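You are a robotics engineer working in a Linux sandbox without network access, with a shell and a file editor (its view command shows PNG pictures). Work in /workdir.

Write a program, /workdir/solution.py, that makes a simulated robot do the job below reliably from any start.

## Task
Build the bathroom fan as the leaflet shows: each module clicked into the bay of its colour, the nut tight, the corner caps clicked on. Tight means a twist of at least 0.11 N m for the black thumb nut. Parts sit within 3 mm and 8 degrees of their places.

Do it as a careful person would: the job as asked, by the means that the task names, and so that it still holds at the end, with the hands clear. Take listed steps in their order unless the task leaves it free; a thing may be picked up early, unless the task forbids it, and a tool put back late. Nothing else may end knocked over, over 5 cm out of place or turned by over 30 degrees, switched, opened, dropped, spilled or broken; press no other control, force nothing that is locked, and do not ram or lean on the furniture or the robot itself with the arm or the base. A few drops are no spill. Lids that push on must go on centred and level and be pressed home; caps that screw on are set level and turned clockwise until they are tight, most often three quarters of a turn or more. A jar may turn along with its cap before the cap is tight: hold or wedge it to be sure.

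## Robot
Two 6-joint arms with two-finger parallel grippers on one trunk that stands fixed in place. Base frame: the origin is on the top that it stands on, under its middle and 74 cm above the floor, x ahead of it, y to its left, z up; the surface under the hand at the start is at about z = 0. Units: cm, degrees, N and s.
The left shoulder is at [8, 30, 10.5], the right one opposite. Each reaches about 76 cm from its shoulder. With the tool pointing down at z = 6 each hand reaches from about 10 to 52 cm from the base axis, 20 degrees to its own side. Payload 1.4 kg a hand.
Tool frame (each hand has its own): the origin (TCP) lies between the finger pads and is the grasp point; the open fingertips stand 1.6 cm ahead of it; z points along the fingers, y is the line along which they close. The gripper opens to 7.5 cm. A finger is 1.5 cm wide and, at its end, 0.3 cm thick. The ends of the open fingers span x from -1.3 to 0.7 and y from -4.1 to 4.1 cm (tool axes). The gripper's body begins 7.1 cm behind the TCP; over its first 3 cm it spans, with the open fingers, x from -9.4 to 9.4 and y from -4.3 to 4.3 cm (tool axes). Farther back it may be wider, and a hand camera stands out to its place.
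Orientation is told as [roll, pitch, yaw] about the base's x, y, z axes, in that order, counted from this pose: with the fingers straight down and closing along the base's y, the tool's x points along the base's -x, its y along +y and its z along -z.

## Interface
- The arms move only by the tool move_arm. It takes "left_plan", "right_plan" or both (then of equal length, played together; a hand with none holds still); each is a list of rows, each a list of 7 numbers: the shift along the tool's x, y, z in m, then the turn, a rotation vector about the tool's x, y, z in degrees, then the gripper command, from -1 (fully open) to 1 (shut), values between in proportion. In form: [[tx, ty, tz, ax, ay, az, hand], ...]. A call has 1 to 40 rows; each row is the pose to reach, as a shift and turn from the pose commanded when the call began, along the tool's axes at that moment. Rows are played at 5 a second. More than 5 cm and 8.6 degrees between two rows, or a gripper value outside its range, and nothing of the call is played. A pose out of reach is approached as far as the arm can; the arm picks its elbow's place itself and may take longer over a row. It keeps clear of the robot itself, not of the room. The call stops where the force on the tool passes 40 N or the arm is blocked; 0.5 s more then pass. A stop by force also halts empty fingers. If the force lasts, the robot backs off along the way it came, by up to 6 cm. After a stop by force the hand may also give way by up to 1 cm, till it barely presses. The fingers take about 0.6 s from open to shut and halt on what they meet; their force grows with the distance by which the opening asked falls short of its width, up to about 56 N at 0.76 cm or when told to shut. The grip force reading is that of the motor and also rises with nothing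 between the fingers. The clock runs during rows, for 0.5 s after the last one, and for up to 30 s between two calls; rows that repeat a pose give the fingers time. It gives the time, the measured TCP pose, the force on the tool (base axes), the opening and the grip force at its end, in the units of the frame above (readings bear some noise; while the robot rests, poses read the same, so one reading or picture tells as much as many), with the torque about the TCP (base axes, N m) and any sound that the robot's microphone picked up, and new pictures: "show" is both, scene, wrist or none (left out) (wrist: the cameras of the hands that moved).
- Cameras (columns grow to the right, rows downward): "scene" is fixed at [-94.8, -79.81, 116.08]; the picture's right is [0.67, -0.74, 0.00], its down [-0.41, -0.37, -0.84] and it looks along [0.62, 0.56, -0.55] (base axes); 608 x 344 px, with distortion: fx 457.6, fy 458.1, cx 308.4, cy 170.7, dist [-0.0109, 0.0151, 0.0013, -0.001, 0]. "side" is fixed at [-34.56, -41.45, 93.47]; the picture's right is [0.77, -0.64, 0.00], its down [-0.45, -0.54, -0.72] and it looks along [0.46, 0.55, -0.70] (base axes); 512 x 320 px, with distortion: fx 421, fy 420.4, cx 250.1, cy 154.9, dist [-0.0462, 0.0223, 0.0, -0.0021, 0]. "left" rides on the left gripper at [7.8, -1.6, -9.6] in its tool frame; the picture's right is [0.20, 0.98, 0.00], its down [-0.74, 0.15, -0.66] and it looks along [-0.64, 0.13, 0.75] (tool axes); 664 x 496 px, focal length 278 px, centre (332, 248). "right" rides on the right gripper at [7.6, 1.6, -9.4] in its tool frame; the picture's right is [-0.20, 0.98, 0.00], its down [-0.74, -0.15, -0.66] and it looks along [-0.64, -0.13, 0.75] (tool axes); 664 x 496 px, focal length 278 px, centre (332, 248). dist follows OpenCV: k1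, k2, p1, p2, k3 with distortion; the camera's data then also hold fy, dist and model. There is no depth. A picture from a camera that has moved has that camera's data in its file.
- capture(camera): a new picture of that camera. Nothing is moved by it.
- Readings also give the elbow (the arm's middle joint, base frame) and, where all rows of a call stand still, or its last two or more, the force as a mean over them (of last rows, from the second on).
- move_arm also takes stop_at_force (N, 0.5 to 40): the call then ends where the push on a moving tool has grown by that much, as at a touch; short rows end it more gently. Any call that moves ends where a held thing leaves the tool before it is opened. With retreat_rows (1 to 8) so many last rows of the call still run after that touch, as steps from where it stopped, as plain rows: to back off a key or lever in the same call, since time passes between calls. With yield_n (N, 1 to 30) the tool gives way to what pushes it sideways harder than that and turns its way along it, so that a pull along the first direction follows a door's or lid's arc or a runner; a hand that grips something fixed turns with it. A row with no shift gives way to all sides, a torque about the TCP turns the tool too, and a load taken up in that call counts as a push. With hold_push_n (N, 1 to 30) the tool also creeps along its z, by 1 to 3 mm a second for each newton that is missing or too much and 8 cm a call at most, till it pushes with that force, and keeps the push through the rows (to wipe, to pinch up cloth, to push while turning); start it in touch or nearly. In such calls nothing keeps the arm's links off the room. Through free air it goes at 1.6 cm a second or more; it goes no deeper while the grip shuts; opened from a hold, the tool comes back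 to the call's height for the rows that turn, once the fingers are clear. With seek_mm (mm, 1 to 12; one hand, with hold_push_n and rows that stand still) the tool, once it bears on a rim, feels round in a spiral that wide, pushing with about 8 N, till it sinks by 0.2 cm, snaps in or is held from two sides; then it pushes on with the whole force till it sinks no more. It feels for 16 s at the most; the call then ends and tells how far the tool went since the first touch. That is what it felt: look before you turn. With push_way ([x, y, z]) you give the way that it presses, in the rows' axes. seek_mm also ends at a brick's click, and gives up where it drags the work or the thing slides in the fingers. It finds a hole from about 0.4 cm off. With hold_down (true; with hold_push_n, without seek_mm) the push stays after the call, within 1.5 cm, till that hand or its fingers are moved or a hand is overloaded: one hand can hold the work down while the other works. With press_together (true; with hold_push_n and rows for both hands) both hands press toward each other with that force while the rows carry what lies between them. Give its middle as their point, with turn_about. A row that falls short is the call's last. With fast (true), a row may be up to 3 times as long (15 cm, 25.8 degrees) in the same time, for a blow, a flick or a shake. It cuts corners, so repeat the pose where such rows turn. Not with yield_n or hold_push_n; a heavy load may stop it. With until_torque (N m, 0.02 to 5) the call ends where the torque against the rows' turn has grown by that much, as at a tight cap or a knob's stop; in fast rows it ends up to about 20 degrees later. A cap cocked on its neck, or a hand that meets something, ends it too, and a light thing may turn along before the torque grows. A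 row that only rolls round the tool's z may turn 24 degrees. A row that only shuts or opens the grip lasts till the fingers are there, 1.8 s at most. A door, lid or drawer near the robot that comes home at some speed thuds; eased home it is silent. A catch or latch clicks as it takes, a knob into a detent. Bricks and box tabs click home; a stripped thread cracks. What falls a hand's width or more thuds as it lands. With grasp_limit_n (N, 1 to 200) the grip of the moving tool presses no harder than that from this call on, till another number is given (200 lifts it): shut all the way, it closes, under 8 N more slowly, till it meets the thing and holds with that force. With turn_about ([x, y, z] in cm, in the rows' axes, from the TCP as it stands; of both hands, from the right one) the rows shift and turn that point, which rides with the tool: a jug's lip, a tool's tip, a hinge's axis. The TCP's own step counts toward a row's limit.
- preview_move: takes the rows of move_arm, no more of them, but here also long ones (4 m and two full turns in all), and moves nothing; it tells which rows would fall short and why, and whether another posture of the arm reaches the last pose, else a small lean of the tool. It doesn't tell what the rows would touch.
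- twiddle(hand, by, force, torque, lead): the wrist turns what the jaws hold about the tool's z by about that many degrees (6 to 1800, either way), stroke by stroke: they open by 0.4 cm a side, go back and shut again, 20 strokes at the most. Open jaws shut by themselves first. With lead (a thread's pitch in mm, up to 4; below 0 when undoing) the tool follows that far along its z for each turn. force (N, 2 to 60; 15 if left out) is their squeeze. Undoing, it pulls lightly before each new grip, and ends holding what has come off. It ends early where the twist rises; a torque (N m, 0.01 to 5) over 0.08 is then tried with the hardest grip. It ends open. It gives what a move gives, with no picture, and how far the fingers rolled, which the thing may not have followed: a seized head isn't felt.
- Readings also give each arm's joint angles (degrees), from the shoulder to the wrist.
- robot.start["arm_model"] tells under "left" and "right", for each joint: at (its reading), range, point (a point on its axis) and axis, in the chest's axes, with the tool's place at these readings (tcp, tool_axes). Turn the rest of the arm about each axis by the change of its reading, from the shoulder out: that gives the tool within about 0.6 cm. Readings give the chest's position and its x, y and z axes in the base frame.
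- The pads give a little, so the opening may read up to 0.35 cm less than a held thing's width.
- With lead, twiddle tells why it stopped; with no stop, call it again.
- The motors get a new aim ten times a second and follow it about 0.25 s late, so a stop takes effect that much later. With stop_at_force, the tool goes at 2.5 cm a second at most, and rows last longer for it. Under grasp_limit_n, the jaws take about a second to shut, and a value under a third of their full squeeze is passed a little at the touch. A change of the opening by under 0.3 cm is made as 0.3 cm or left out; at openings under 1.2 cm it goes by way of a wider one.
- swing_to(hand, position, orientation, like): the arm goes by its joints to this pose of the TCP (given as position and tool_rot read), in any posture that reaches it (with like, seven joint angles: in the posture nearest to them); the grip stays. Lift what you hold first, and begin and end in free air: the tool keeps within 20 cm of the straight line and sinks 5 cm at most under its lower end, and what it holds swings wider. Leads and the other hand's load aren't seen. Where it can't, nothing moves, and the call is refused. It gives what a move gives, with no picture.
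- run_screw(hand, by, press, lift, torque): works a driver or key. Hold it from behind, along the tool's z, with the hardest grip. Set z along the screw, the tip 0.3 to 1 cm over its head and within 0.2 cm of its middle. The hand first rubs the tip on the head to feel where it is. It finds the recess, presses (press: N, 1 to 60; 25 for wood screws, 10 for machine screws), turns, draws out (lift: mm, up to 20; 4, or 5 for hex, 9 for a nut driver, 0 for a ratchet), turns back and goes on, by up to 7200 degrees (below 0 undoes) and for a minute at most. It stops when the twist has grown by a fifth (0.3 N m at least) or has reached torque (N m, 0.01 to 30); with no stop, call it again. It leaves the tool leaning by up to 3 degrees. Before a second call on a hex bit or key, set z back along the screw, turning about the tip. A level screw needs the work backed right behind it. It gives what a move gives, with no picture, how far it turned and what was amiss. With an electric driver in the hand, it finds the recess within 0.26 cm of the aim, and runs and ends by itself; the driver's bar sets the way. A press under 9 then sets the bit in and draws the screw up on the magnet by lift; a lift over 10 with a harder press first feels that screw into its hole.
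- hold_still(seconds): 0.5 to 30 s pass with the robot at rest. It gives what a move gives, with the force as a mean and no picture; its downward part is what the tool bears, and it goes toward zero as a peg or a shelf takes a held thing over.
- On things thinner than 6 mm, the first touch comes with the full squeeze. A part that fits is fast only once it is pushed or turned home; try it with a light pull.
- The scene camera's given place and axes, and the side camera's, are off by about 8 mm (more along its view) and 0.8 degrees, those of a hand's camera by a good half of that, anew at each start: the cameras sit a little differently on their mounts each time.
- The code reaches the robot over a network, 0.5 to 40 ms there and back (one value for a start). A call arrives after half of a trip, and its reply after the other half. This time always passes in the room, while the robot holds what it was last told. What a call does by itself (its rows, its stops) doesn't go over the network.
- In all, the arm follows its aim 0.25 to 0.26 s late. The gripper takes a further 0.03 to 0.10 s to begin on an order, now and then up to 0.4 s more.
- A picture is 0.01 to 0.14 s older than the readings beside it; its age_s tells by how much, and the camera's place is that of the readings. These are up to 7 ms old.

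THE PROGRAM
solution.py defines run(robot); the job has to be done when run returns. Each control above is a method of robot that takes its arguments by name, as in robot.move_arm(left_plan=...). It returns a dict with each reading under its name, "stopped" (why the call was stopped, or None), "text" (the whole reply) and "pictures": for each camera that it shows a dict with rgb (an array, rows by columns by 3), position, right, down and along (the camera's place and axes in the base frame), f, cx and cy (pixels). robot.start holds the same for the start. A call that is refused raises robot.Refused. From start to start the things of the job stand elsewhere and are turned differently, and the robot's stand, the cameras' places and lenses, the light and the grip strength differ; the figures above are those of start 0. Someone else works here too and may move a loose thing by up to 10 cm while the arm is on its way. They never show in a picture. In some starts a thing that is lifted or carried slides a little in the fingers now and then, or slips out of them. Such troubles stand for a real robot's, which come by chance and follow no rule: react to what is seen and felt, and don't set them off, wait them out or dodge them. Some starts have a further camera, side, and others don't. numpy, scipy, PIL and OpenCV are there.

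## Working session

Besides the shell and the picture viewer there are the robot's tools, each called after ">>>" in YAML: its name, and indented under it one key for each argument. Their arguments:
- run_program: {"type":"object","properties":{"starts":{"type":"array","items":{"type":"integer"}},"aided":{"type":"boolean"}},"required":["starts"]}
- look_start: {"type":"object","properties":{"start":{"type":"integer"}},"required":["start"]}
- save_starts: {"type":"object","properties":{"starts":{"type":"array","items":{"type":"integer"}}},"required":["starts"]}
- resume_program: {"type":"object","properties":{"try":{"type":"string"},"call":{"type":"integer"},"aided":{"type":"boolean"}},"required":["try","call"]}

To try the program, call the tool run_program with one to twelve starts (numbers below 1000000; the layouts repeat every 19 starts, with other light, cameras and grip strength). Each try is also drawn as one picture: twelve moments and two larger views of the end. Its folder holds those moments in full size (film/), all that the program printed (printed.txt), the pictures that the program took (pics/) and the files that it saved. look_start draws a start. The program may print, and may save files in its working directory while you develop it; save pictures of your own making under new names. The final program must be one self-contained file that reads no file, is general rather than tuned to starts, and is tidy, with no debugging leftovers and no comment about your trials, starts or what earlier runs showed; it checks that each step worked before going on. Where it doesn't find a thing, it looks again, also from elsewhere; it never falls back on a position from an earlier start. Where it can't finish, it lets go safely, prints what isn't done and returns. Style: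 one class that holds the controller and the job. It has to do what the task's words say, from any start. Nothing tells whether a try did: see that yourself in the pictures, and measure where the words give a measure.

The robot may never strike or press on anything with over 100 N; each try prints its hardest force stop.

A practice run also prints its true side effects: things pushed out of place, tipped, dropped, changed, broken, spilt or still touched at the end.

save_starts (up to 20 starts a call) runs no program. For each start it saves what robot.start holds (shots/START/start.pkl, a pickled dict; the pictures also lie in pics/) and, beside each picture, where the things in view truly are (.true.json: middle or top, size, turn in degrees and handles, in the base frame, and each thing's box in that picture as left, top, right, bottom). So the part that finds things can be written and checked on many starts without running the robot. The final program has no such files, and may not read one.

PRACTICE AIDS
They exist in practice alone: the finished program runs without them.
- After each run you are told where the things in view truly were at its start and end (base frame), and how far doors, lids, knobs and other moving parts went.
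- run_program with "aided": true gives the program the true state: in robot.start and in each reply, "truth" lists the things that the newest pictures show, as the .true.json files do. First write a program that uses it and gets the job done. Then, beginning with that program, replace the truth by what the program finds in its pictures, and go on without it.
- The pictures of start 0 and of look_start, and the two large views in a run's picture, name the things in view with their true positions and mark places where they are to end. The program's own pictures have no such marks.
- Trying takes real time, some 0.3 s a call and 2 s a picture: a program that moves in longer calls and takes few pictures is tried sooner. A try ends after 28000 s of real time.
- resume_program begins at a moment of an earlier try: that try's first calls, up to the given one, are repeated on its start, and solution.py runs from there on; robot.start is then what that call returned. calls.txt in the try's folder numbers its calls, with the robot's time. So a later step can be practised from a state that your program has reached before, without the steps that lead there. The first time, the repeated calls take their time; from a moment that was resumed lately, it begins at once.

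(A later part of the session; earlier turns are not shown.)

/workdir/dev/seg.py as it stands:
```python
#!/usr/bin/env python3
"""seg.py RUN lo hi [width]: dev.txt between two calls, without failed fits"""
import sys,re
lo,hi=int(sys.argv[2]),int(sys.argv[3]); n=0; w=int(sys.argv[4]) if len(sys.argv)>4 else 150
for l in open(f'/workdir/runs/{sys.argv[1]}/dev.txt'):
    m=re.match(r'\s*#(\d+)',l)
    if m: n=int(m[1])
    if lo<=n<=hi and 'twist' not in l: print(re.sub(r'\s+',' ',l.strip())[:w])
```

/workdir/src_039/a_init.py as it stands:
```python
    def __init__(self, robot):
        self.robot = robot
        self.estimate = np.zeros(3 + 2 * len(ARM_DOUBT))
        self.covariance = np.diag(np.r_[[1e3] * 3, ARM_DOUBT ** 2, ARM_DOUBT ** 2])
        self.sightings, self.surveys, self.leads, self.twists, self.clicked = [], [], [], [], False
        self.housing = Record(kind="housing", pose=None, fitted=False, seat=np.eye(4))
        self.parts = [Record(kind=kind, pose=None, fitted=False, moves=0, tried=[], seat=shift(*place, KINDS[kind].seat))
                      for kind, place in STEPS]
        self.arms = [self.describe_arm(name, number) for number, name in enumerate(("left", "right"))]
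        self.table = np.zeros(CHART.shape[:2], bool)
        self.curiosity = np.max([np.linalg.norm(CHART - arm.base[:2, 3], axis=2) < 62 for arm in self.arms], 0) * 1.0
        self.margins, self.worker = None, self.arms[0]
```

```bash
cd /workdir; cat src/b_arm.py
```

```text
    # ------------------------------------------------------------------ the arms' geometry

    def describe_arm(self, name, number):
        start = self.robot.start
        model, chest = start["arm_model"][name], np.array(start["chest position"])
        side = 1 if name == "left" else -1
        signs = np.array([-side, 1, 1, 1, side, side])
        limits = (np.delete(model["range"], 2, 0) - np.array([0, 0, 0, 0, 90, 0])[:, None]) * signs[:, None]
        arm = Record(name=name, side=side, limits=np.sort(limits, 1), grip=-1.0, load=None,
                     base=shift(*(chest + [*model["point"][0][:2], 0]).round(1)), trim=np.zeros(6),
                     unknowns=slice(3 + number * len(ARM_DOUBT), 3 + (number + 1) * len(ARM_DOUBT)),
                     fingers=[], table_tint=None, known=False, sights=0, adrift=True)
        picture = start["pictures"][name]
        arm.mount = np.linalg.inv(self.read_pose(arm, start)) @ self.stated_camera(picture)
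        self.take_readings(arm, start)
        arm.command = arm.home = arm.parked = arm.posture
        arm.lookouts = self.lookouts(arm)
        return arm

    @staticmethod
    def stated_camera(picture):
        pose = shift(*picture["position"])
        axes = np.transpose([picture["right"], picture["down"], picture["along"]])
        pose[:3, :3] = Rotation.from_matrix(axes).as_matrix()
        return pose

    @staticmethod
    def read_pose(arm, reply):
        roll, pitch, yaw = reply[arm.name + "_tool_rot"]
        return (shift(*reply[arm.name + "_position"]) @ turn("z", yaw) @ turn("y", pitch) @ turn("x", roll)
                @ FINGERS_DOWN)

    def take_readings(self, arm, reply):
        arm.posture = self.joints_for(np.linalg.inv(arm.base) @ self.read_pose(arm, reply))
        arm.width = reply[arm.name + "_width"]
        arm.stance = dict(position=reply[arm.name + "_position"], orientation=reply[arm.name + "_tool_rot"],
                          like=reply[arm.name + "_joint angles"])
        for sound in re.findall("snap|click|pop", reply["text"].partition("heard:")[2]):
            self.clicked = sound != "pop"

    @staticmethod
    def chain(base, angles):
        """The frames of the six joints and of the tool."""
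        a = np.moveaxis(angles, -1, 0)
        frames = [base @ turn("z", a[0])]
        for step in (shift(x=2.0) @ turn("y", a[1]), shift(z=UPPER_ARM) @ turn("y", a[2]),
                     shift(FOREARM[0], 0, FOREARM[1]) @ turn("y", a[3] - 180),
                     shift(z=-WRIST) @ turn("x", a[4]), turn("z", a[5]), FINGERS_DOWN @ shift(*TOOL)):
            frames.append(frames[-1] @ step)
        return frames

    @staticmethod
    def joints_for(pose):
        """The joint angles for tool poses told from the arm's base; NaN beyond its reach."""
        wrist = pose[..., :3, 3] - pose[..., :3, :3] @ TOOL
        bearing = np.degrees(np.arctan2(wrist[..., 1], wrist[..., 0]))
        rest = turn("z", -bearing) @ pose @ FINGERS_DOWN
        pitch = np.arctan2(rest[..., 0, 2], rest[..., 2, 2])
        out = np.hypot(wrist[..., 0], wrist[..., 1]) - 2.0 + WRIST * np.sin(pitch)
        up = wrist[..., 2] + WRIST * np.cos(pitch)
        forearm = np.hypot(*FOREARM)
        cosine = (out ** 2 + up ** 2 - UPPER_ARM ** 2 - forearm ** 2) / (2 * UPPER_ARM * forearm)
        bend = np.arccos(np.where(np.abs(cosine) < 1, cosine, np.nan))
        shoulder = np.arctan2(out, up) - np.arctan2(forearm * np.sin(bend), UPPER_ARM + forearm * cosine)
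        elbow = bend + np.arctan2(-FOREARM[0], FOREARM[1])
        others = [shoulder, elbow, pitch + np.pi - shoulder - elbow, np.arcsin(np.clip(-rest[..., 1, 2], -1, 1)),
                  np.arctan2(rest[..., 1, 0], rest[..., 1, 1])]
        return np.stack([bearing, *np.degrees(others)], -1)

    @staticmethod
    def levers(posture):
        """How far the weight hangs out from shoulder, elbow and wrist, counted from a middling posture."""
        shoulder, elbow, wrist = np.moveaxis(np.radians(np.cumsum(posture[..., 1:4], -1)), -1, 0)
        hand, forearm = np.sin(wrist), np.sin(elbow - 0.24) - 1
        return np.stack([np.sin(shoulder) + 0.7 * forearm + 0.2 * hand, forearm + 0.3 * hand, hand], -1)

    def true_base(self, arm):
        return twisted(arm.base, np.r_[self.estimate[arm.unknowns][:5], 0])

    def joint_errors(self, arm, posture):
        known = self.estimate[arm.unknowns]
        errors = np.zeros_like(posture) + known[5:11]
        errors[..., 1:4] += known[11:14] * self.levers(posture)
        return errors

    def frames(self, arm, posture):
        """Where the joints and the tool truly are at these readings."""
        return self.chain(self.true_base(arm), posture + self.joint_errors(arm, posture))

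    def tool(self, arm, posture=None):
        return self.frames(arm, arm.posture if posture is None else posture)[-1]

    def true_mount(self, arm):
        return twisted(arm.mount, self.estimate[arm.unknowns][14:])

    def posture_for(self, arm, pose):
        angles = self.joints_for(np.linalg.inv(self.true_base(arm)) @ pose)
        return angles - self.joint_errors(arm, angles - self.joint_errors(arm, angles))

    @staticmethod
    def leeway(arm, posture):
        """The least angle by which a joint stays off its end."""
        spare = np.minimum(posture - arm.limits[:, 0], arm.limits[:, 1] - posture).min(-1)
        return np.nan_to_num(spare, nan=-90.0)

    def jacobian(self, arm, posture, point):
        frames = self.frames(arm, posture)[:6]
        axes = [frame[:3, k] for frame, k in zip(frames, (2, 1, 1, 1, 0, 2))]
        return hinge_twists(axes, np.array([frame[:3, 3] for frame in frames]), point)

    def bearing(self, arm, point):
        return np.degrees(np.arctan2(point[1] - arm.base[1, 3], point[0] - arm.base[0, 3]))

    def other(self, arm):
        return self.arms[self.arms[0] is arm]

    # ------------------------------------------------------------------ moving

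    def play(self, arm, postures, look=False):
        """Sends the arm through the postures, one a row, and gives the last reply."""
        postures = np.vstack([self.in_rows(arm, leg, 4.8) for leg in zip([arm.command, *postures], postures)])
        while len(postures):
            rows = np.linalg.inv(self.chain(arm.base, arm.command)[-1]) @ self.chain(arm.base, postures[:40])[-1]
            spins = Rotation.from_matrix(rows[:, :3, :3]).as_rotvec(degrees=True)
            count = max(1, int(np.cumprod(np.linalg.norm(spins, axis=1) < 100).sum()))
            plan = np.c_[rows[:, :3, 3] / 100, spins, np.full(len(rows), arm.grip)][:count]
            last = count == len(postures)
            reply = self.robot.move_arm(**{arm.name + "_plan": plan.tolist()},
                                        show="wrist" if look and last else "none")
            self.take_readings(arm, reply)
            arm.command, postures = postures[count - 1], postures[count:]
            reply["halted"] = bool(reply["stopped"]) or "out of reach" in reply["text"]
            if reply["halted"]:
                self.realign(arm)
                break
        return reply

    def realign(self, arm):
        """Makes the commanded pose known again, as the pose that the arm is in."""
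        arm.command, arm.adrift = arm.posture, False
        try:
            self.take_readings(arm, self.robot.swing_to(hand=arm.name, **arm.stance))
        except self.robot.Refused:
            arm.adrift = True

    def in_rows(self, arm, path, stride=4.0):
        """The path through these postures cut into rows of at most that stride (one, or one for each leg)."""
        path = np.array(path)
        poses = self.chain(arm.base, path)[-1]
        far = np.linalg.norm(np.diff(poses[:, :3, 3], axis=0), axis=1)
        spin = np.degrees(Rotation.from_matrix(poses[1:, :3, :3] @ np.swapaxes(poses[:-1, :3, :3], 1, 2)).magnitude())
        swing = np.abs(np.diff(path, axis=0)).max(1)
        time = np.r_[0, np.cumsum(np.max([far, spin * 0.58, swing * 0.45], 0) / stride + 1e-6)]
        marks = np.linspace(0, time[-1], int(np.ceil(time[-1])) + 1)[1:]
        return list(np.stack([np.interp(marks, time, joint) for joint in path.T], 1))

    def straight(self, arm, start, end):
        """Postures along the straight line between two postures' tool poses."""
        first = self.tool(arm, start)
        twist = twist_between(first, self.tool(arm, end))
        path = self.posture_for(arm, np.array([twisted(first, twist * k) for k in np.linspace(0, 1, 9)]))
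        path = np.where(np.isnan(path), np.linspace(start, end, 9), path)
        return self.within_limits(arm, path)

    @staticmethod
    def within_limits(arm, postures):
        return np.clip(postures, arm.limits[:, 0] + 2.2, arm.limits[:, 1] - 2.2)

    def quiver(self, arm, posture, point):
        """A small rocking about a point that stirs every joint, and so frees it of its friction."""
        jacobian = self.jacobian(arm, posture, point)
        options = np.array([(1, *signs) for signs in itertools.product((1, -1), repeat=5)]) * [.8, 1, 1, 1, 1, 1]
        best = options[np.argmin(np.linalg.norm(options @ jacobian[:3].T, axis=1))]
        return best - np.linalg.pinv(jacobian[:3]) @ jacobian[:3] @ best

    def glide(self, arm, pose, stride=1.5, rocks=0, look=False):
        """Takes the tool straight to a pose; with rocks, it dies down there so that friction leaves no error."""
        goal = self.posture_for(arm, pose)
        if self.leeway(arm, goal) < -3:
            raise self.Setback("a pose is out of reach")
        goal = self.within_limits(arm, goal + arm.trim)
        rows = self.in_rows(arm, [arm.command, *self.straight(arm, arm.command, goal)], stride)
        quiver = self.quiver(arm, goal, pose[:3, 3] + pose[:3, 2])
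        rows += [goal + quiver * 1.4 * (1 - k / rocks) * (-1) ** k for k in range(rocks)] + [goal]
        reply = self.play(arm, self.within_limits(arm, np.array(rows)), look)
        if rocks and not reply["halted"]:
            lag = goal - arm.posture
            if np.abs(lag).max() < 1.2:
                arm.trim += 0.5 * (lag - arm.trim)
        return reply

    def set_opening(self, arm, width):
        arm.grip = float(np.clip(1 - 2 * width / FULL_OPENING, -1, 1))
        return self.play(arm, [arm.command] * 2)

    # ------------------------------------------------------------------ keeping clear

    def obstacles(self, without=()):
        """Rows of (x, y, heading, half x, half y, radius, top) for all that is known to stand on the table."""
        rows = MAST + [(*self.true_base(arm)[:2, 3], 0, *size) for arm in self.arms for size in ((3.6, 10, 0, 0.3), (0, 0, 3.8, 5))]
        for thing in self.parts + [self.housing]:
            if thing.pose is not None and not any(thing is other for other in without):
                for x, y, *size, top in BLOCKS[thing.kind]:
                    centre = thing.pose @ [x, y, top, 1]
                    rows.append((*centre[:2], heading(thing.pose), *size, centre[2]))
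        return np.array(rows)

    @staticmethod
    def block_distance(blocks, points):
        x, y, angle, half_x, half_y, radius, top = blocks.T.astype(np.float32)
        points = points.astype(np.float32)
        dx, dy = points[..., :1] - x, points[..., 1:2] - y
        cos, sin = np.cos(np.radians(angle)), np.sin(np.radians(angle))
        u, v = np.abs(dx * cos + dy * sin) - half_x, np.abs(dy * cos - dx * sin) - half_y
        beside = np.hypot(np.maximum(u, 0), np.maximum(v, 0)) + np.minimum(np.maximum(u, v), 0) - radius
        above = points[..., 2:] - top
        outside = np.hypot(np.maximum(beside, 0), np.maximum(above, 0))
        return (outside + np.minimum(np.maximum(beside, above), 0)).min(-1)

    @staticmethod
    def balls_on(frames, balls):
        """Where balls are that ride on these frames."""
        return np.concatenate([carried(frames[int(ball[0])], ball[None, 1:4]) for ball in balls], -2)

    @staticmethod
    def ball_distance(centres, sizes, points):
        return (np.linalg.norm(points[..., None, :] - centres[..., None, :, :], axis=-1) - sizes).min(-1)

    @staticmethod
    def hand_balls(arm, width):
        """Balls that cover the fingers and then the rest of the hand; the camera's is the last."""
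        finger = FINGER_BALLS + [0, width / 2, 0, 0]
        return np.vstack([finger, finger * [1, -1, 1, 1], HAND_BALLS, np.r_[arm.mount[:3, 3] - 1.1 * arm.mount[:3, 2], CAMERA_SIZE]])

    def elbow_room(self, arm, postures, width):
        """For each posture, how far it is from where the robot would hold the arm back from itself."""
        partner, hand = self.other(arm), self.hand_balls(arm, width)
        frames, partner_frames = self.chain(arm.base, postures), self.chain(partner.base, partner.parked)
        centres = np.concatenate([carried(frames[-1], hand[:, :3]), self.balls_on(frames, LINK_BALLS[5:])], 1)
        sizes = np.r_[hand[:, 3] - np.r_[[0] * 2 * len(FINGER_BALLS), [0.4] * len(HAND_BALLS), 1.5], LINK_BALLS[5:, 4] - 0.2]
        standing = np.vstack(
            [FOOT_BALLS, np.c_[self.balls_on(partner_frames, ROOT_BALLS), ROOT_BALLS[:, 4]],
             np.c_[self.balls_on(partner_frames, LINK_BALLS[4:]), LINK_BALLS[4:, 4] + 2],
             np.c_[carried(partner_frames[-1], np.array([[-4.4, 0, -11], [-1, 0, -3.5], [7, 0, -10]])), [8.5, 8.5, 6.5]]]
            + [BASE_BALLS + np.r_[each.base[:3, 3], 0] for each in self.arms])
        room = self.ball_distance(standing[:, :3], standing[:, 3], centres) - sizes
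        own = self.ball_distance(self.balls_on(frames, ROOT_BALLS), ROOT_BALLS[:, 4], centres) - sizes
        return np.minimum(room.min(1), np.delete(own, len(hand), 1).min(1))

    @staticmethod
    def load_points(kind):
        """Points on the outside of a held part."""
        points = np.vstack([block_corners(block) for block in BLOCKS[kind]])
        if kind == "grille":
            return np.vstack([points, np.stack(grid(span(8, 1.2), span(8, 1.2), [0.0]), 1)])
        return points[::3] if len(points) > 8 else points

    def clearance(self, arm, postures, width, without=(), load=None):
        """For each posture, the room that the fingers have, the rest of the arm, and all of it with its load.

        "wary" is the room left if the unexplored parts of the table were sheer walls.
        """
        frames, on_tool = self.frames(arm, postures), self.hand_balls(arm, width)
        held = np.zeros((0, 3)) if load is None else carried(load.pose, self.load_points(load.part.kind))
        centres = np.concatenate([carried(frames[-1], np.vstack([held, on_tool[:, :3]])), self.balls_on(frames, LINK_BALLS)], 1)
        sizes = np.r_[np.zeros(len(held)), on_tool[:, 3], LINK_BALLS[:, 4]]
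        sheer, sloped = self.unexplored_distance(centres)
        room = np.minimum(self.block_distance(self.obstacles(without), centres), sloped)
        if self.housing.pose is not None:
            in_well = WELL - np.linalg.norm(centres[..., :2] - self.housing.pose[:2, 3], axis=-1)
            inside = (in_well > 0) & (centres[..., 2] < PLATE + 1)
            room[inside] = np.hypot(in_well, np.maximum(centres[..., 2] - PLATE, 0))[inside]
        body = len(held) + 2 * len(FINGER_BALLS)
        off_all, own = np.minimum(room, centres[..., 2]) - sizes, self.elbow_room(arm, postures, width)
        return Record(fingers=(room - sizes)[:, len(held):body].min(1), body=off_all[:, body:].min(1), own=own,
                      all=np.minimum(off_all.min(1), own + 0.3), wary=(sheer - sizes).min(1))

    def in_plane(self, arm, out, up, least_tilt):
        """Shoulder, elbow and wrist angles for a TCP so far out and up, the hand tilted forward as need be."""
        tilts = np.asarray(least_tilt)[..., None] + np.arange(0, 75, 3)
        postures = self.joints_for(shift(np.asarray(out)[..., None], 0, np.asarray(up)[..., None] - arm.base[2, 3])
                                   @ turn("y", -tilts) @ FINGERS_DOWN)
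        postures[np.abs(postures[..., 0]) > 1] = np.nan
        first = np.argmax(self.leeway(arm, postures) > 5, -1)
        return np.take_along_axis(postures, first[..., None, None], -2)[..., 0, 1:4]

    def raised(self, arm, posture, height, reach):
        """A posture like that one with the hand at least so high and at most so far out."""
        out, _, up = self.chain(shift(z=arm.base[2, 3]), posture * [0, 1, 1, 1, 0, 0])[-1][:3, 3]
        bends = self.in_plane(arm, min(out, reach), max(up, height), (180 - posture[1:4].sum()) / 2)
        result = np.r_[posture[0], bends, posture[4:]]
        return result if self.leeway(arm, result) > 0 else posture

    def route(self, arm, goal):
        """The clearest of the short ways to a posture, in fine steps, and the room at each step."""
        start, best = arm.command, None
        width = max(arm.width, FULL_OPENING * (1 - arm.grip) / 2)
        without = [arm.load.part] if arm.load else []
        ways = [[]]
        for reach, height in itertools.product((99, 36, 26, 19), (8, 12, 16, 21, 27, 34)):
            first, last = (self.raised(arm, end, height, reach) for end in (start, goal))
            if reach == 99:
                ways.append([first, last])
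            else:
                ways.append([self.raised(arm, start, height, 99), first, last, self.raised(arm, goal, height, 99)])
        for vias in ways:
            corners = [start, *vias, goal]
            path = np.vstack([np.linspace(a, b, 2 + int(np.abs(b - a).max() / 1.8))
                              for a, b in zip(corners, corners[1:])])
            room = self.clearance(arm, path, width, without, arm.load)
            gone = np.r_[0, np.cumsum(np.abs(np.diff(path, axis=0)).max(1))]
            cost = gone[-1]
            for have, weight in ((room.all, 500), (room.wary, 12)):
                wanted = np.minimum(2.0, np.minimum(have[0] + 0.12 * gone, have[-1] + 0.12 * (gone[-1] - gone)))
                cost += weight * np.max(wanted - have)
            safe = room.all.min() > min(0.5, room.all[0] - 0.25, room.all[-1] - 0.25)
            if safe and (best is None or cost < best.cost):
                best = Record(cost=cost, path=path, room=room.all)
                if cost < gone[-1] + 20:
                    break
        return best

    def allowed(self, arm, postures):
        """Whether the robot's own check lets the arm through these postures."""
        postures = np.array(postures)[np.unique(np.linspace(0, len(postures) - 1, 40).round().astype(int))]
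        rows = np.linalg.inv(self.chain(arm.base, arm.command)[-1]) @ self.chain(arm.base, postures)[-1]
        spins = Rotation.from_matrix(rows[:, :3, :3]).as_rotvec(degrees=True)
        for last, spin in zip(spins, spins[1:]):
            if np.linalg.norm(spin - last) > 200:
                spin *= 1 - 360 / np.linalg.norm(spin)
        plan = np.c_[rows[:, :3, 3] / 100, spins, np.full(len(rows), arm.grip)]
        try:
            return "fall short" not in self.robot.preview_move(**{arm.name + "_plan": plan.tolist()})["text"]
        except self.robot.Refused:
            return True

    def travel(self, arm, goal, then=(), look=False):
        """Goes to a posture if a clear way leads there and on through the postures "then"; else gives None."""
        if arm.adrift:
            self.realign(arm)
        way = self.route(arm, goal)
        if way is None:
            return None
        rows = self.in_rows(arm, way.path, np.clip(0.6 + 0.8 * way.room[1:], 1.4, 4.0)) + [goal] * (3 if look else 1)
        if not self.allowed(arm, rows + list(then)):
            return None
        reply = self.play(arm, rows, look)
        if reply["halted"]:
            raise self.Setback("the arm was stopped on its way")
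        return reply

    def make_room(self, arm, widths):
        """Lifts the hand if it is close to anything at one of these openings."""
        if min(self.clearance(arm, arm.posture[None], width, load=arm.load).all[0] for width in widths) < 1.5:
            self.glide(arm, self.above(arm, self.tool(arm), 4.0))

    def reset_opening(self, arm, width):
        """Changes the opening of an empty hand in free air."""
        if abs(arm.width - width) > 0.3:
            self.make_room(arm, np.linspace(arm.width, width, 4))
            self.set_opening(arm, width)

    def tuck(self, arm):
        """Draws an arm up and in, and as far to its own side as the table is known to be clear."""
        postures = np.array([np.r_[arm.home[0] + arm.side * aside, self.in_plane(arm, out, 31.0, 0.0), 0, 0]
                             for aside, out in ((90, 20.0), (60, 23.0), (45, 20.0), (30, 19.0), (15, 19.0), (0, 23.0))])
        clear = self.clearance(arm, postures, FULL_OPENING).wary > 2
        for posture in np.vstack([postures[clear], postures[-1:]]):
            if np.abs(posture - arm.command).max() < 1 or self.travel(arm, posture):
                break
        arm.parked = arm.command

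    def engage(self, arm):
        """Makes room for an arm's work."""
        self.tuck(self.other(arm))
        self.worker = arm
```

```bash
cd /workdir; cat dev/v4.py | head -40; cat dev/v18.py; cat dev/v19.py; python3 dev/seg.py 046_start168 28 50 220 | head -70
```

```text
from v1 import *
def ready(b,v):
    v.rgb=cv2.imdecode(v.png,1).astype(np.float32); v.image=b.vivid(v.rgb); return b.placed(v)
def around(b,v,size=330,gamma=0.6,pts=None,half=3.0):
    px=b.pixels(v,carried(v.tool,np.array([[0,0,1.5]])))[0]; h=half*v.f/14; k=size/2/h
    M=np.array([[-k,0,size/2+k*px[0]],[0,-k,size/2+k*px[1]]])
    im=cv2.warpAffine((255*(v.rgb[...,::-1]/255.)**gamma).astype(np.uint8),M,(size,size),flags=cv2.INTER_CUBIC)
    if pts is not None:
        for p in b.pixels(v,pts)@M[:,:2].T+M[:,2]: cv2.circle(im,tuple(np.round(p*8).astype(int)),6,(0,0,255),-1,cv2.LINE_AA,3)
    cv2.putText(im,str(v.n),(3,14),0,0.5,(0,0,255),1)
    return im
if __name__=='__main__':
    b=state(m,sys.argv[1]); lo,hi=map(int,sys.argv[2:4]); ims=[]
    for v in b.kept:
        if lo<=v.n<=hi:
            ready(b,v); pts=None
            if v.load:
                pose=v.tool@v.load.pose
                e,_=b.visible_edges(v,v.load.part,pose,b.screens(v,v.load.part)); pts=carried(pose,e[:,:3])
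            ims.append(around(b,v,pts=pts,half=float(sys.argv[4]) if len(sys.argv)>4 else 3.0))
    mont(ims[:12],'/workdir/viz/m.png',4)
"""v18.py RUN kind x y [lo hi]: crops of the surveys that show a place, with the leads there"""
from v4 import *
run,kind=sys.argv[1:3]; P=np.array([float(sys.argv[3]),float(sys.argv[4]),1.0]); lo,hi=map(int,sys.argv[5:7]) if len(sys.argv)>5 else (0,9999)
b=state(m,run); kept=[v for v in b.kept if v.survey and lo<=v.n<=hi]; b.kept=None; ims=[]
import io,contextlib
for p in b.parts: p.pose,p.fitted=None,False
for v in kept:
    v=ready(b,Record(**vars(v))); px=b.pixels(v,P[None])
    if not b.in_frame(v,px,10)[0] or not b.past_hand(v)[int(px[0,1]),int(px[0,0])]: continue
    b.find_table(v); leads=[l for l in b.spot_parts(v,[kind]) if np.linalg.norm(l.pose[:2,3]-P[:2])<2.5]
    lead=Record(kind=kind,pose=shift(*P[:2]),fitted=False)
    with contextlib.redirect_stdout(io.StringIO()): fit=b.sight_part(v,lead,0.9,np.arange(0,180,30))
    print(v.n,v.arm.name,'d %.0f'%np.linalg.norm(v.camera[:3,3]-P),[round(l.score,2) for l in leads],fit and ('q%.2f'%fit.quality,'share %.2f'%fit.share,fit.pose[:2,3].round(1)))
    im=crop(b,v,shift(*P[:2]),kind,size=220,pad=40); cv2.putText(im,str(v.n),(3,14),0,0.5,(0,0,255),1); ims.append(im)
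mont(ims[:28],'/workdir/viz/m.png',7)
"""v19.py RUN kind x y n..: fits at a place, overlaid"""
from v4 import *
run,kind=sys.argv[1:3]; P=np.array([float(sys.argv[3]),float(sys.argv[4]),1.0]); ns=list(map(int,sys.argv[5:]))
b=state(m,run); kept=[v for v in b.kept if v.n in ns]; b.kept=None; ims=[]
import io,contextlib
for p in b.parts: p.pose,p.fitted=None,False
print(b.true_base(b.arms[0])[:3,3], b.block_distance(b.obstacles(),P[None]*[1,1,0]))
for v in kept:
    v=ready(b,Record(**vars(v))); b.find_table(v); leads=[l for l in b.spot_parts(v,[kind]) if np.linalg.norm(l.pose[:2,3]-P[:2])<2.5]
    lead=leads[0] if leads else Record(kind=kind,pose=shift(*P[:2]),fitted=False)
    buf=io.StringIO()
    with contextlib.redirect_stdout(buf): fit=b.sight_part(v,lead,0.9,np.arange(0,180,30))
    print(v.n,lead.pose[:2,3],b.is_taken(lead.pose),[l.split()[2] for l in buf.getvalue().splitlines()],fit and (fit.pose[:3,3].round(1),round(heading(fit.pose))))
    if fit:
        e,_=b.visible_edges(v,lead,fit.pose,b.screens(v,lead)); im=crop(b,v,fit.pose,kind,size=330,pad=14,pts=e[:,:3]); cv2.putText(im,str(v.n),(3,14),0,0.5,(0,0,255),1); ims.append(im)
mont(ims,'/workdir/viz/m.png',4)
#31 survey right [ 4. -14. 125. 62. -20. 60.] cam [ 21. -40. 21.] miss ['impeller', 'black', 'grille']
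#31 black q0.50 n26 off 0.15 0.14 0.07 1.1 -0.1 -4.1
#31 black q0.49 n25 off 0.18 0.16 0.04 1.7 -0.1 -33.7
#31 black q0.45 n23 off -0.50 0.78 0.35 1.6 -1.0 19.8
#31 black q0.76 n39 off 2.68 0.75 -0.15 -1.6 0.4 -6.3
#31 black q0.67 n34 off 2.44 0.70 0.16 1.0 0.8 -34.0
#31 black q0.27 n14 off -0.45 -2.54 0.67 -0.6 0.4 23.9
#31 black in shadow q0.63 n38 off 1.73 -1.29 1.79 -0.1 0.3 -5.7
#31 black in shadow q0.60 n36 off 2.24 0.00 1.13 0.8 -1.5 -34.2
#31 black in shadow q0.54 n31 off 2.14 0.90 0.83 0.9 -1.3 21.7
#31 black in shadow q0.75 n43 off 2.53 0.75 0.05 -2.0 -0.5 -6.5
#31 black in shadow q0.65 n37 off 1.99 0.75 0.90 1.3 0.7 -27.0
#31 black in shadow q0.38 n23 off 0.17 0.17 0.04 0.3 0.1 24.5
#31 black q0.76 n22 off 0.56 -0.78 0.00 0.7 -1.7 14.3
#31 black q0.74 n20 off 0.56 -0.53 -0.30 -0.3 0.8 -13.3
#31 black q0.70 n19 off 0.56 -0.55 -0.27 -0.1 1.7 -42.4
#31 black q0.68 n15 off 0.95 -0.05 -0.13 0.3 -3.2 10.4
#31 black q0.68 n15 off 0.95 -0.07 -0.13 0.4 -2.2 -18.2
#31 black q0.56 n10 off 0.89 0.74 0.54 -0.3 -1.2 -8.9
#31 black in shadow q0.48 n11 off 0.81 0.68 0.60 -2.2 2.0 -33.8
#31 black in shadow q0.64 n21 off 0.48 -0.30 -0.24 0.0 -0.9 -16.8
#31 black in shadow q0.54 n22 off 0.55 -0.46 -0.30 0.5 -0.8 -44.1
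#31 black in shadow q0.60 n15 off 0.95 -0.05 -0.13 0.3 -3.2 10.5
#31 black in shadow q0.58 n15 off 0.96 -0.08 -0.14 0.3 -2.0 -18.1
#31 black in shadow q0.62 n20 off 0.97 -0.10 -0.14 1.6 -6.5 -51.2
#31 grille q0.24 n45 off 0.10 2.57 -1.14 1.2 1.0 -4.6
#31 grille q0.97 n175 off 0.12 0.01 0.61 2.6 32.8 -3.7
#31 grille q0.24 n45 off 1.39 2.51 -2.52 1.4 1.0 25.3
#31 impeller q0.39 n7 off -1.33 0.92 -0.19 -0.0 -0.1 -3.8
#33 survey right [ 5. 12. 103. 67. -23. 50.] cam [ 23. -39. 20.] miss ['impeller', 'black']
#33 black q0.54 n14 off 0.91 -0.62 -0.36 -0.2 -0.0 -1.8
#33 black q0.58 n15 off 0.54 -1.07 0.17 1.8 0.0 -29.6
#33 black q0.12 n4 off -0.18 -0.08 -0.07 0.1 0.0 -1.5
#33 black q0.47 n9 off 1.05 -0.33 0.27 0.2 0.0 -4.9
#33 black q0.47 n9 off 0.93 0.03 0.51 1.0 0.0 -32.0
#33 black q0.52 n13 off 0.76 -0.76 -0.16 -0.6 0.0 25.9
#33 black in shadow q0.43 n15 off 0.70 -1.03 -0.06 0.7 0.0 0.9
#33 black in shadow q0.46 n16 off 0.51 -1.11 0.20 1.9 0.0 -29.3
#33 black in shadow q0.40 n10 off 0.89 0.55 0.64 -0.8 -0.1 23.5
#33 black in shadow q0.40 n10 off 0.90 0.44 0.60 0.1 -0.1 -4.7
#33 black in shadow q0.48 n12 off 0.57 0.43 0.63 0.6 -0.0 0.9
#33 black in shadow q0.00 not in view
#33 impeller q0.28 n16 off 0.70 -0.45 0.49 -1.0 0.0 2.5
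#35 survey right [ 18. -4. 116. 73. -13. 30.] cam [ 15. -31. 18.] miss ['impeller', 'black']
#35 black q0.59 n17 off -1.10 1.00 2.69 0.6 -0.0 -14.8
#35 black q0.59 n17 off -0.99 0.92 2.47 1.4 -0.0 -43.7
#35 black q0.43 n13 off -1.20 1.11 2.80 -0.5 0.0 -5.2
#35 black q0.42 n10 off -0.70 0.85 2.89 0.5 -0.0 -14.3
#35 black q0.33 n9 off -0.73 1.05 2.74 -0.2 0.0 -5.0
#35 black q0.38 n11 off -0.92 0.89 2.79 -1.0 0.1 -25.4
#35 black in shadow q0.44 n18 off -1.08 1.16 2.67 0.7 0.0 -8.1
#35 black in shadow q0.50 n20 off -0.99 0.93 2.47 1.3 -0.1 -43.8
#35 black in shadow q0.54 n19 off -1.11 1.19 2.82 -2.1 0.0 -4.5
#35 black in shadow q0.33 n11 off -0.99 1.14 3.16 -0.4 -0.0 -3.5
#35 black in shadow q0.36 n10 off -0.86 0.84 3.07 -0.4 0.0 -4.6
#35 black in shadow q0.47 n16 off -1.03 0.92 3.03 -1.4 0.1 -25.9
#38 survey right [70. 41. 47. 78. 15. 75.] cam [21. 10. 25.] miss ['impeller', 'black']
#38 black q0.00 not in view
#38 black q0.78 n18 off -0.97 -2.13 1.24 0.1 0.2 29.1
#38 black q0.78 n18 off -1.05 -2.09 1.20 -0.1 0.0 0.0
#38 black q0.83 n19 off -1.11 -2.06 1.18 -0.3 -0.3 -28.9
#38 black q0.65 n13 off -1.36 -2.41 1.92 -0.0 -0.0 -7.4
#38 black q0.00 not in view
#38 black in shadow q0.00 not in view
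#38 black in shadow q0.70 n16 off -0.91 -2.39 0.56 -0.4 0.9 37.4
#38 black in shadow q0.80 n16 off -0.97 -2.43 0.25 -1.2 1.5 6.2
#38 black in shadow q0.57 n26 off 0.40 -1.35 1.79 0.4 2.7 -15.3
#38 black in shadow q0.70 n14 off -0.85 -2.52 0.16 0.0 0.5 22.7
#38 black in shadow q0.00 not in view
#43 survey right [-10. 7. 103. 67. 12. -8.] cam [ 22. -31. 18.] miss ['impeller', 'black']
```

```bash
cd /workdir; cat src/a_head.py src/a_init.py
```

```text
"""Builds the bathroom fan: motor, impeller, nut, four modules, grille, four caps.

Lengths are in cm, angles in degrees and forces in N. A pose is a 4 x 4 matrix. A twist is a shift and
a rotation vector along the world's axes. A part's origin is the middle of its underside. A posture is
the six joint angles as the motors read them, signed alike for both arms.
"""
import itertools
import re
from types import SimpleNamespace as Record

import cv2
import numpy as np
from scipy.linalg import block_diag
from scipy.spatial import ConvexHull
from scipy.spatial.transform import Rotation

# The robot.
UPPER_ARM, FOREARM, WRIST, TOOL = 26.4, (-6.0, 24.5), 7.4, (4.4, 0.0, 16.63)
STIFFNESS = np.array([80.0, 80.0, 80.0, 10.0, 10.0, 10.0])      # N m per radian
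FRICTION = 1.5                                                  # what the stiff joints lose of a push
FULL_OPENING = 7.5
FINGERS_DOWN = np.diag([-1.0, 1.0, -1.0, 1.0])
FINGER_FRONT = np.array([[0.65, 0.25, 1.55], [0.68, 0.72, -1.13], [0.68, 2.25, -4.8]])
FINGER_BACK = np.array([[-0.62, 0.0, 1.5], [-2.2, 0.0, -0.5], [-2.95, 0.0, -2.5], [-3.95, 0.0, -5.0]])
# Balls (x, y, z, radius) that cover a finger, counted from its pad, and the rest of the hand.
FINGER_BALLS = np.array(
    [[0.45, 0.12, 1.35, 0.22], [-0.45, 0.12, 1.3, 0.22], [0.35, 0.2, 0.5, 0.35], [-1.15, 0.2, 0.4, 0.35],
     [0.25, 0.3, -0.5, 0.45], [-1.9, 0.25, -0.55, 0.45], [0.1, 0.5, -1.9, 0.6], [-2.8, 0.3, -1.35, 0.5],
     [-3.6, 0.35, -2.15, 0.6], [-0.2, 0.8, -3.5, 0.95], [-4.85, 0.5, -3.3, 0.75], [-6.3, 0.7, -4.45, 0.9],
     [-0.3, 1.3, -5.4, 1.25], [-3.0, 1.2, -5.4, 1.25], [-5.6, 1.2, -5.6, 1.25], [-8.5, 1.3, -5.7, 1.25]])
HAND_BALLS = np.array(
    [[x, y, -7.8, 1.5] for x in (-1.0, -4.4, -7.8) for y in (-3.3, 0.0, 3.3)]
    + [[-4.4, 0.0, -11.2, 3.2], [-4.4, 0.0, -14.5, 3.2], [3.0, 0.0, -11.0, 1.6]])
CAMERA_SIZE = 2.3
# Balls on the links: (number of the joint that carries it, x, y, z, radius).
LINK_BALLS = np.array(
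    [[1, 0, 0, 8, 3.4], [1, 0, 0, 14, 3.4], [1, 0, 0, 20, 3.6], [2, 0, 0, 0, 4.6], [2, -5.5, 0, 6, 3.8],
     [2, -6, 0, 12, 3.2], [2, -6, 0, 18, 3.2], [2, -6, 0, 24.5, 3.9], [3, 3.5, 0, -3, 3.0],
     [3, 5.5, 0, -7.4, 3.2], [3, 0, 0, -7.4, 3.2]])
# The mast as blocks (x, y, heading, half x, half y, radius, top).
MAST = [(0, 0, 0, 0, 0, 4.5, 5.0), (-0.5, 0, 0, 0, 0, 2.4, 12.0), (-3.0, 0, 0, 0, 0, 2.6, 22.0), (-7.5, 0, 0, 0, 0, 4.0, 70.0)]
# Balls that the robot keeps its hands out of: at the mast's foot, along an arm's base, and on its first links.
FOOT_BALLS = np.array([[-1.0, 0, 2.0, 4.9], [0.5, 0, 3.2, 4.9], [0, 0, 8.5, 3.3]])
BASE_BALLS = np.array([[0.55, y, -6.3, 3.92] for y in np.linspace(-7.6, 7.6, 11)])
ROOT_BALLS = np.array([[0, 1.6, 0, 0.1, 5.2], [1, 0.6, 0, 27, 6.3]] + [[1, 1 - z / 10, 0, z, 4.15] for z in range(3, 23, 3)])
# What is unknown about an arm: base shift and tilt, joint offsets, sag, camera shift and turn.
ARM_DOUBT = np.array([2.0, 2.0, 1.0, 0.4, 0.4] + [1.0, 1.5, 1.5, 3.0, 2.5, 2.0] + [0.5] * 3
                     + [0.35] * 3 + [0.35] * 3)
PRIOR_DOUBT = np.r_[[30.0] * 3, ARM_DOUBT, ARM_DOUBT]           # the housing's place and heading, and both arms
HOME_DOUBT = 0.3                                                # how well the TCP is read at the start
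SPOT_DOUBT = np.diag([0.8, 0.8, 1.5, 2.5, 2.5, 3.0]) ** 2       # about the housing, when spotted by its bays' colours
JOINT_PLAY = np.array([0.17, 0.1, 0.12, 0.18, 0.22, 0.22])

# The map of the table: its corner, its cells along x and y, and their size; the chart has cells of 1 cm.
MAP_CORNER, MAP_SHAPE, CELL = np.array([-36.0, -96.0]), (448, 768), 0.25
CHART = MAP_CORNER + np.moveaxis(np.indices(np.array(MAP_SHAPE) // 4), 0, -1)
LEVELS, TALLEST = (0.0, 3.0, 9.0, 18.0), 28.0
# From the logarithms of red, green and blue to brightness, greenness and warmth.
TINTS = np.array([[1 / 3, 1 / 3, 1 / 3], [-0.5, 1, -0.5], [0.5, 0, -0.5]])

# The fan. "half" and "radius" give a part's outline, "nip" the height of the fingertips on it, "entry" and "seat" the
# heights of its underside as it meets its opening and when home, "grips" and "folds" the numbers of ways round that
# it can be held and that it fits, and "stir" and "swivel" how widely it is worked in.
PLATE, WELL, BAY_WALL, PIN_TOP, CUP_RIM, PIN = 7.4, 4.6, 7.9, 10.8, 3.6, 6.59
CORNERS = np.array([[-1, -1], [1, -1], [1, 1], [-1, 1]])
BAYS = {"blue": (6.12, 0.0), "black": (-6.12, 0.0), "orange": (0.0, -6.12), "green": (0.0, 6.12)}
ROUND = dict(half=(0, 0), grips=24, folds=12, stir=0.5, swivel=0.0, nudge=(0.3, 0.3, 0), clicks=False)
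MODULE = dict(radius=0.0, top=1.7, nip=0.75, entry=7.9, seat=7.4,
              grips=4, folds=2, stir=0.5, swivel=3.0, nudge=(0.25, 0.25, 0), clicks=True)
KINDS = {
    "motor": Record(**dict(ROUND, radius=2.06, top=3.6, nip=2.5, entry=3.5, seat=1.8, folds=2, swivel=5.0, nudge=(0, 0, 12))),
    "impeller": Record(**dict(ROUND, radius=1.61, top=2.4, nip=1.5, entry=9.0, seat=5.5)),
    "nut": Record(**dict(ROUND, radius=1.1, top=1.4, nip=0.4, entry=9.0, seat=8.5, stir=0.8)),
    "blue": Record(half=(0.9, 1.2), **MODULE),
    "black": Record(half=(0.9, 1.45), **MODULE),
    "orange": Record(half=(1.6, 0.9), **MODULE),
    "green": Record(half=(2.1, 0.9), **MODULE),
    "grille": Record(**dict(ROUND, radius=1.95, top=3.8, nip=2.65, entry=9.0, seat=7.6, folds=4, swivel=1.5)),
    "cap": Record(**dict(ROUND, radius=0.8, top=1.4, nip=0.4, entry=10.8, seat=9.8, clicks=True)),
    "toppled motor": Record(**dict(ROUND, radius=2.06, top=4.1, nip=1.2, folds=0, grips=2)),
}
# Where a part is tried, one after the other, in units of its "nudge" along x and y and about z.
NUDGES = np.array([[0, 0, 0], [1, 0, 1], [-1, 0, -1], [0, 1, 2], [0, -1, -2]])
NUT_HOME, NUT_PITCH, NUT_TORQUE = 7.9, 0.1, 0.18
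GRILLE_FACE, SHAFT_TOP, COPPER_BAND = 2.3, 7.2, (1.11, 2.465)
ON_ITS_SIDE = np.array([[0, 0, 1, -2.6], [0, 1, 0, 0], [-1, 0, 0, 2.06], [0, 0, 0, 1]])       # the motor's pose when toppled
LUG = Record(middle=2.21, half=np.array([0.2, 0.2]), top=1.5)
BAY_COLOURS = {"blue": (0.12, 0.3, 0.6), "black": (0.08, 0.08, 0.08), "orange": (1.0, 0.5, 0.1), "green": (0.15, 0.48, 0.15)}
# A loose part's colours, the telling one first, the radius within which they prevail, and that of its shadow.
LOOKS = {"motor": ("grey orange black", 2.0, 4.0), "impeller": ("grey", 3.6, 5.0), "grille": ("white black", 7.5, 11.5),
         "nut": ("black", 1.0, 2.0), "cap": ("grey", 0.7, 1.6), "black": ("black grey", 1.2, 2.6),
         "blue": ("blue grey", 1.2, 2.4), "orange": ("orange grey", 1.2, 2.6), "green": ("green grey", 1.3, 3.0)}
STEPS = ([(kind, (0, 0)) for kind in ("motor", "impeller", "nut")] + list(BAYS.items()) + [("grille", (0, 0))]
         + [("cap", place) for place in PIN * CORNERS])
# Upright blocks (x, y, half x, half y, radius, top) that make up a thing.
BLOCKS = {name: [(0, 0, *kind.half, kind.radius, kind.top)] for name, kind in KINDS.items()}
BLOCKS["motor"] += [(0, 0, 0, 0, 0.35, SHAFT_TOP)]
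BLOCKS["toppled motor"] = [(-0.8, 0, 1.8, 2.06, 0, 4.1), (2.8, 0, 1.8, 0.4, 0, 2.5)]
BLOCKS["impeller"] += [(0, 0, 0, 0, 4.3, 1.4)]
BLOCKS["grille"] += [(0, 0, 8, 8, 0, GRILLE_FACE)]
BLOCKS["housing"] = ([(0, 0, 8, 8, 0, PLATE), (0, 0, 9, 9, 0, 1.1), (0, 0, 12, 1.5, 0, 0.6)]
                     + [(*xy, 1.9, 1.9, 0, PLATE) for xy in 6.85 * CORNERS]
                     + [(*xy, 0, 0, 0.8, 9.3) for xy in PIN * CORNERS]
                     + [(*xy, 0, 0, 0.4, PIN_TOP) for xy in PIN * CORNERS])


def shift(x=0.0, y=0.0, z=0.0):
    """The pose, or array of poses, that shifts by so much."""
    way = np.stack(np.broadcast_arrays(x, y, z), -1)
    pose = np.tile(np.eye(4), way.shape[:-1] + (1, 1))
    pose[..., :3, 3] = way
    return pose


def turn(axis, degrees):
    """The pose, or array of poses, that turns about the axis "x", "y" or "z"."""
    angle = np.radians(degrees)
    i, j = {"x": (1, 2), "y": (2, 0), "z": (0, 1)}[axis]
    pose = np.tile(np.eye(4), np.shape(angle) + (1, 1))
    pose[..., i, i] = pose[..., j, j] = np.cos(angle)
    pose[..., j, i], pose[..., i, j] = np.sin(angle), -np.sin(angle)
    return pose


def carried(pose, points):
    """The points as a pose, or each of an array of poses, carries them."""
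    return points @ np.swapaxes(pose[..., :3, :3], -1, -2) + pose[..., None, :3, 3]


def twisted(pose, twist):
    """The pose shifted, and turned about its own origin."""
    result = pose.copy()
    result[:3, :3] = Rotation.from_rotvec(twist[3:], degrees=True).as_matrix() @ pose[:3, :3]
    result[:3, 3] += twist[:3]
    return result


def twist_between(start, end):
    spin = Rotation.from_matrix(end[:3, :3] @ start[:3, :3].T).as_rotvec(degrees=True)
    return np.r_[end[:3, 3] - start[:3, 3], spin]


def hinge_twists(axes, pivots, point):
    """As columns, the twists at a point for one degree about each of these axes."""
    return np.vstack([np.radians(np.cross(axes, point - pivots)).T, np.transpose(axes)])


def heading(pose):
    return np.degrees(np.arctan2(pose[1, 0], pose[0, 0]))


def slant(pose):
    return np.degrees(np.arccos(np.clip(pose[2, 2], -1, 1)))


def upright(pose):
    return shift(*pose[:3, 3]) @ turn("z", heading(pose))


def grid(*axes):
    """All combinations of the values, as one flat array for each axis."""
    return [values.ravel() for values in np.meshgrid(*axes, indexing="ij")]


def span(reach, step):
    """Evenly spaced values from -reach to reach, zero among them."""
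    count = int(np.ceil(reach / step))
    return np.linspace(-reach, reach, 2 * count + 1)


def line(start, end, count, sign=0, trim=0.15):
    """Edge samples (point, tangent, sign); the sign is 1 where it is brighter to the edge's right."""
    start, way = np.array(start, float), np.subtract(end, start)
    points = start + way * np.linspace(trim, 1 - trim, count)[:, None]
    return np.hstack([points, np.tile(np.r_[way / np.linalg.norm(way), sign], (count, 1))])


def arc(centre, radius, count, sign=0, middle=0.0, reach=np.pi):
    """Edge samples on a level circle, anticlockwise, within so many radians of a direction."""
    angle = middle + reach * ((2 * np.arange(count) + 1) / count - 1)
    outward = np.stack([np.cos(angle), np.sin(angle), np.zeros(count)], 1)
    return np.hstack([centre + radius * outward, np.cross([0, 0, 1], outward), np.full((count, 1), sign)])


def sides(centre, half, z):
    """The four sides of a level rectangle, anticlockwise, as (start, end, outward normal)."""
    for a, b in zip(CORNERS, np.roll(CORNERS, -1, 0)):
        yield np.r_[centre + a * half, z], np.r_[centre + b * half, z], np.r_[(a + b) / 2, 0]


def block_corners(block, bottom=0.0):
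    x, y, half_x, half_y, radius, top = block
    outline = arc([x, y, 0], radius, 16)[:, :2] if radius else [x, y] + CORNERS * [half_x, half_y]
    return np.array([[*point, z] for point in outline for z in (bottom, top)])


def disc(radius):
    """A round kernel of that radius in cells."""
    return np.uint8(np.hypot(*np.meshgrid(*[span(np.ceil(radius), 1)] * 2)) <= radius)


def hull_planes(points):
    return np.unique(ConvexHull(points).equations.round(5), axis=0)


class FanBuilder:
    """The controller of both arms and the job."""

    class Stuck(Exception):
        """The job can't go on."""

    class Setback(Exception):
        """A step has failed and may be tried again."""

    def __init__(self, robot):
        self.robot = robot
        self.estimate, self.covariance = np.zeros(len(PRIOR_DOUBT)), np.diag(PRIOR_DOUBT ** 2)
        self.sightings, self.surveys, self.leads, self.twists, self.clicked = [], [], [], [], False
        self.housing = Record(kind="housing", pose=None, fitted=False, seat=np.eye(4))
        self.parts = [Record(kind=kind, pose=None, fitted=False, moves=0, tried=[], seat=shift(*place, KINDS[kind].seat))
                      for kind, place in STEPS]
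        self.arms = [self.describe_arm(name, number) for number, name in enumerate(("left", "right"))]
        self.table = np.zeros(CHART.shape[:2], bool)
        self.curiosity = np.max([np.linalg.norm(CHART - arm.base[:2, 3], axis=2) < 62 for arm in self.arms], 0) * 1.0
        self.margins, self.worker = None, self.arms[0]
```

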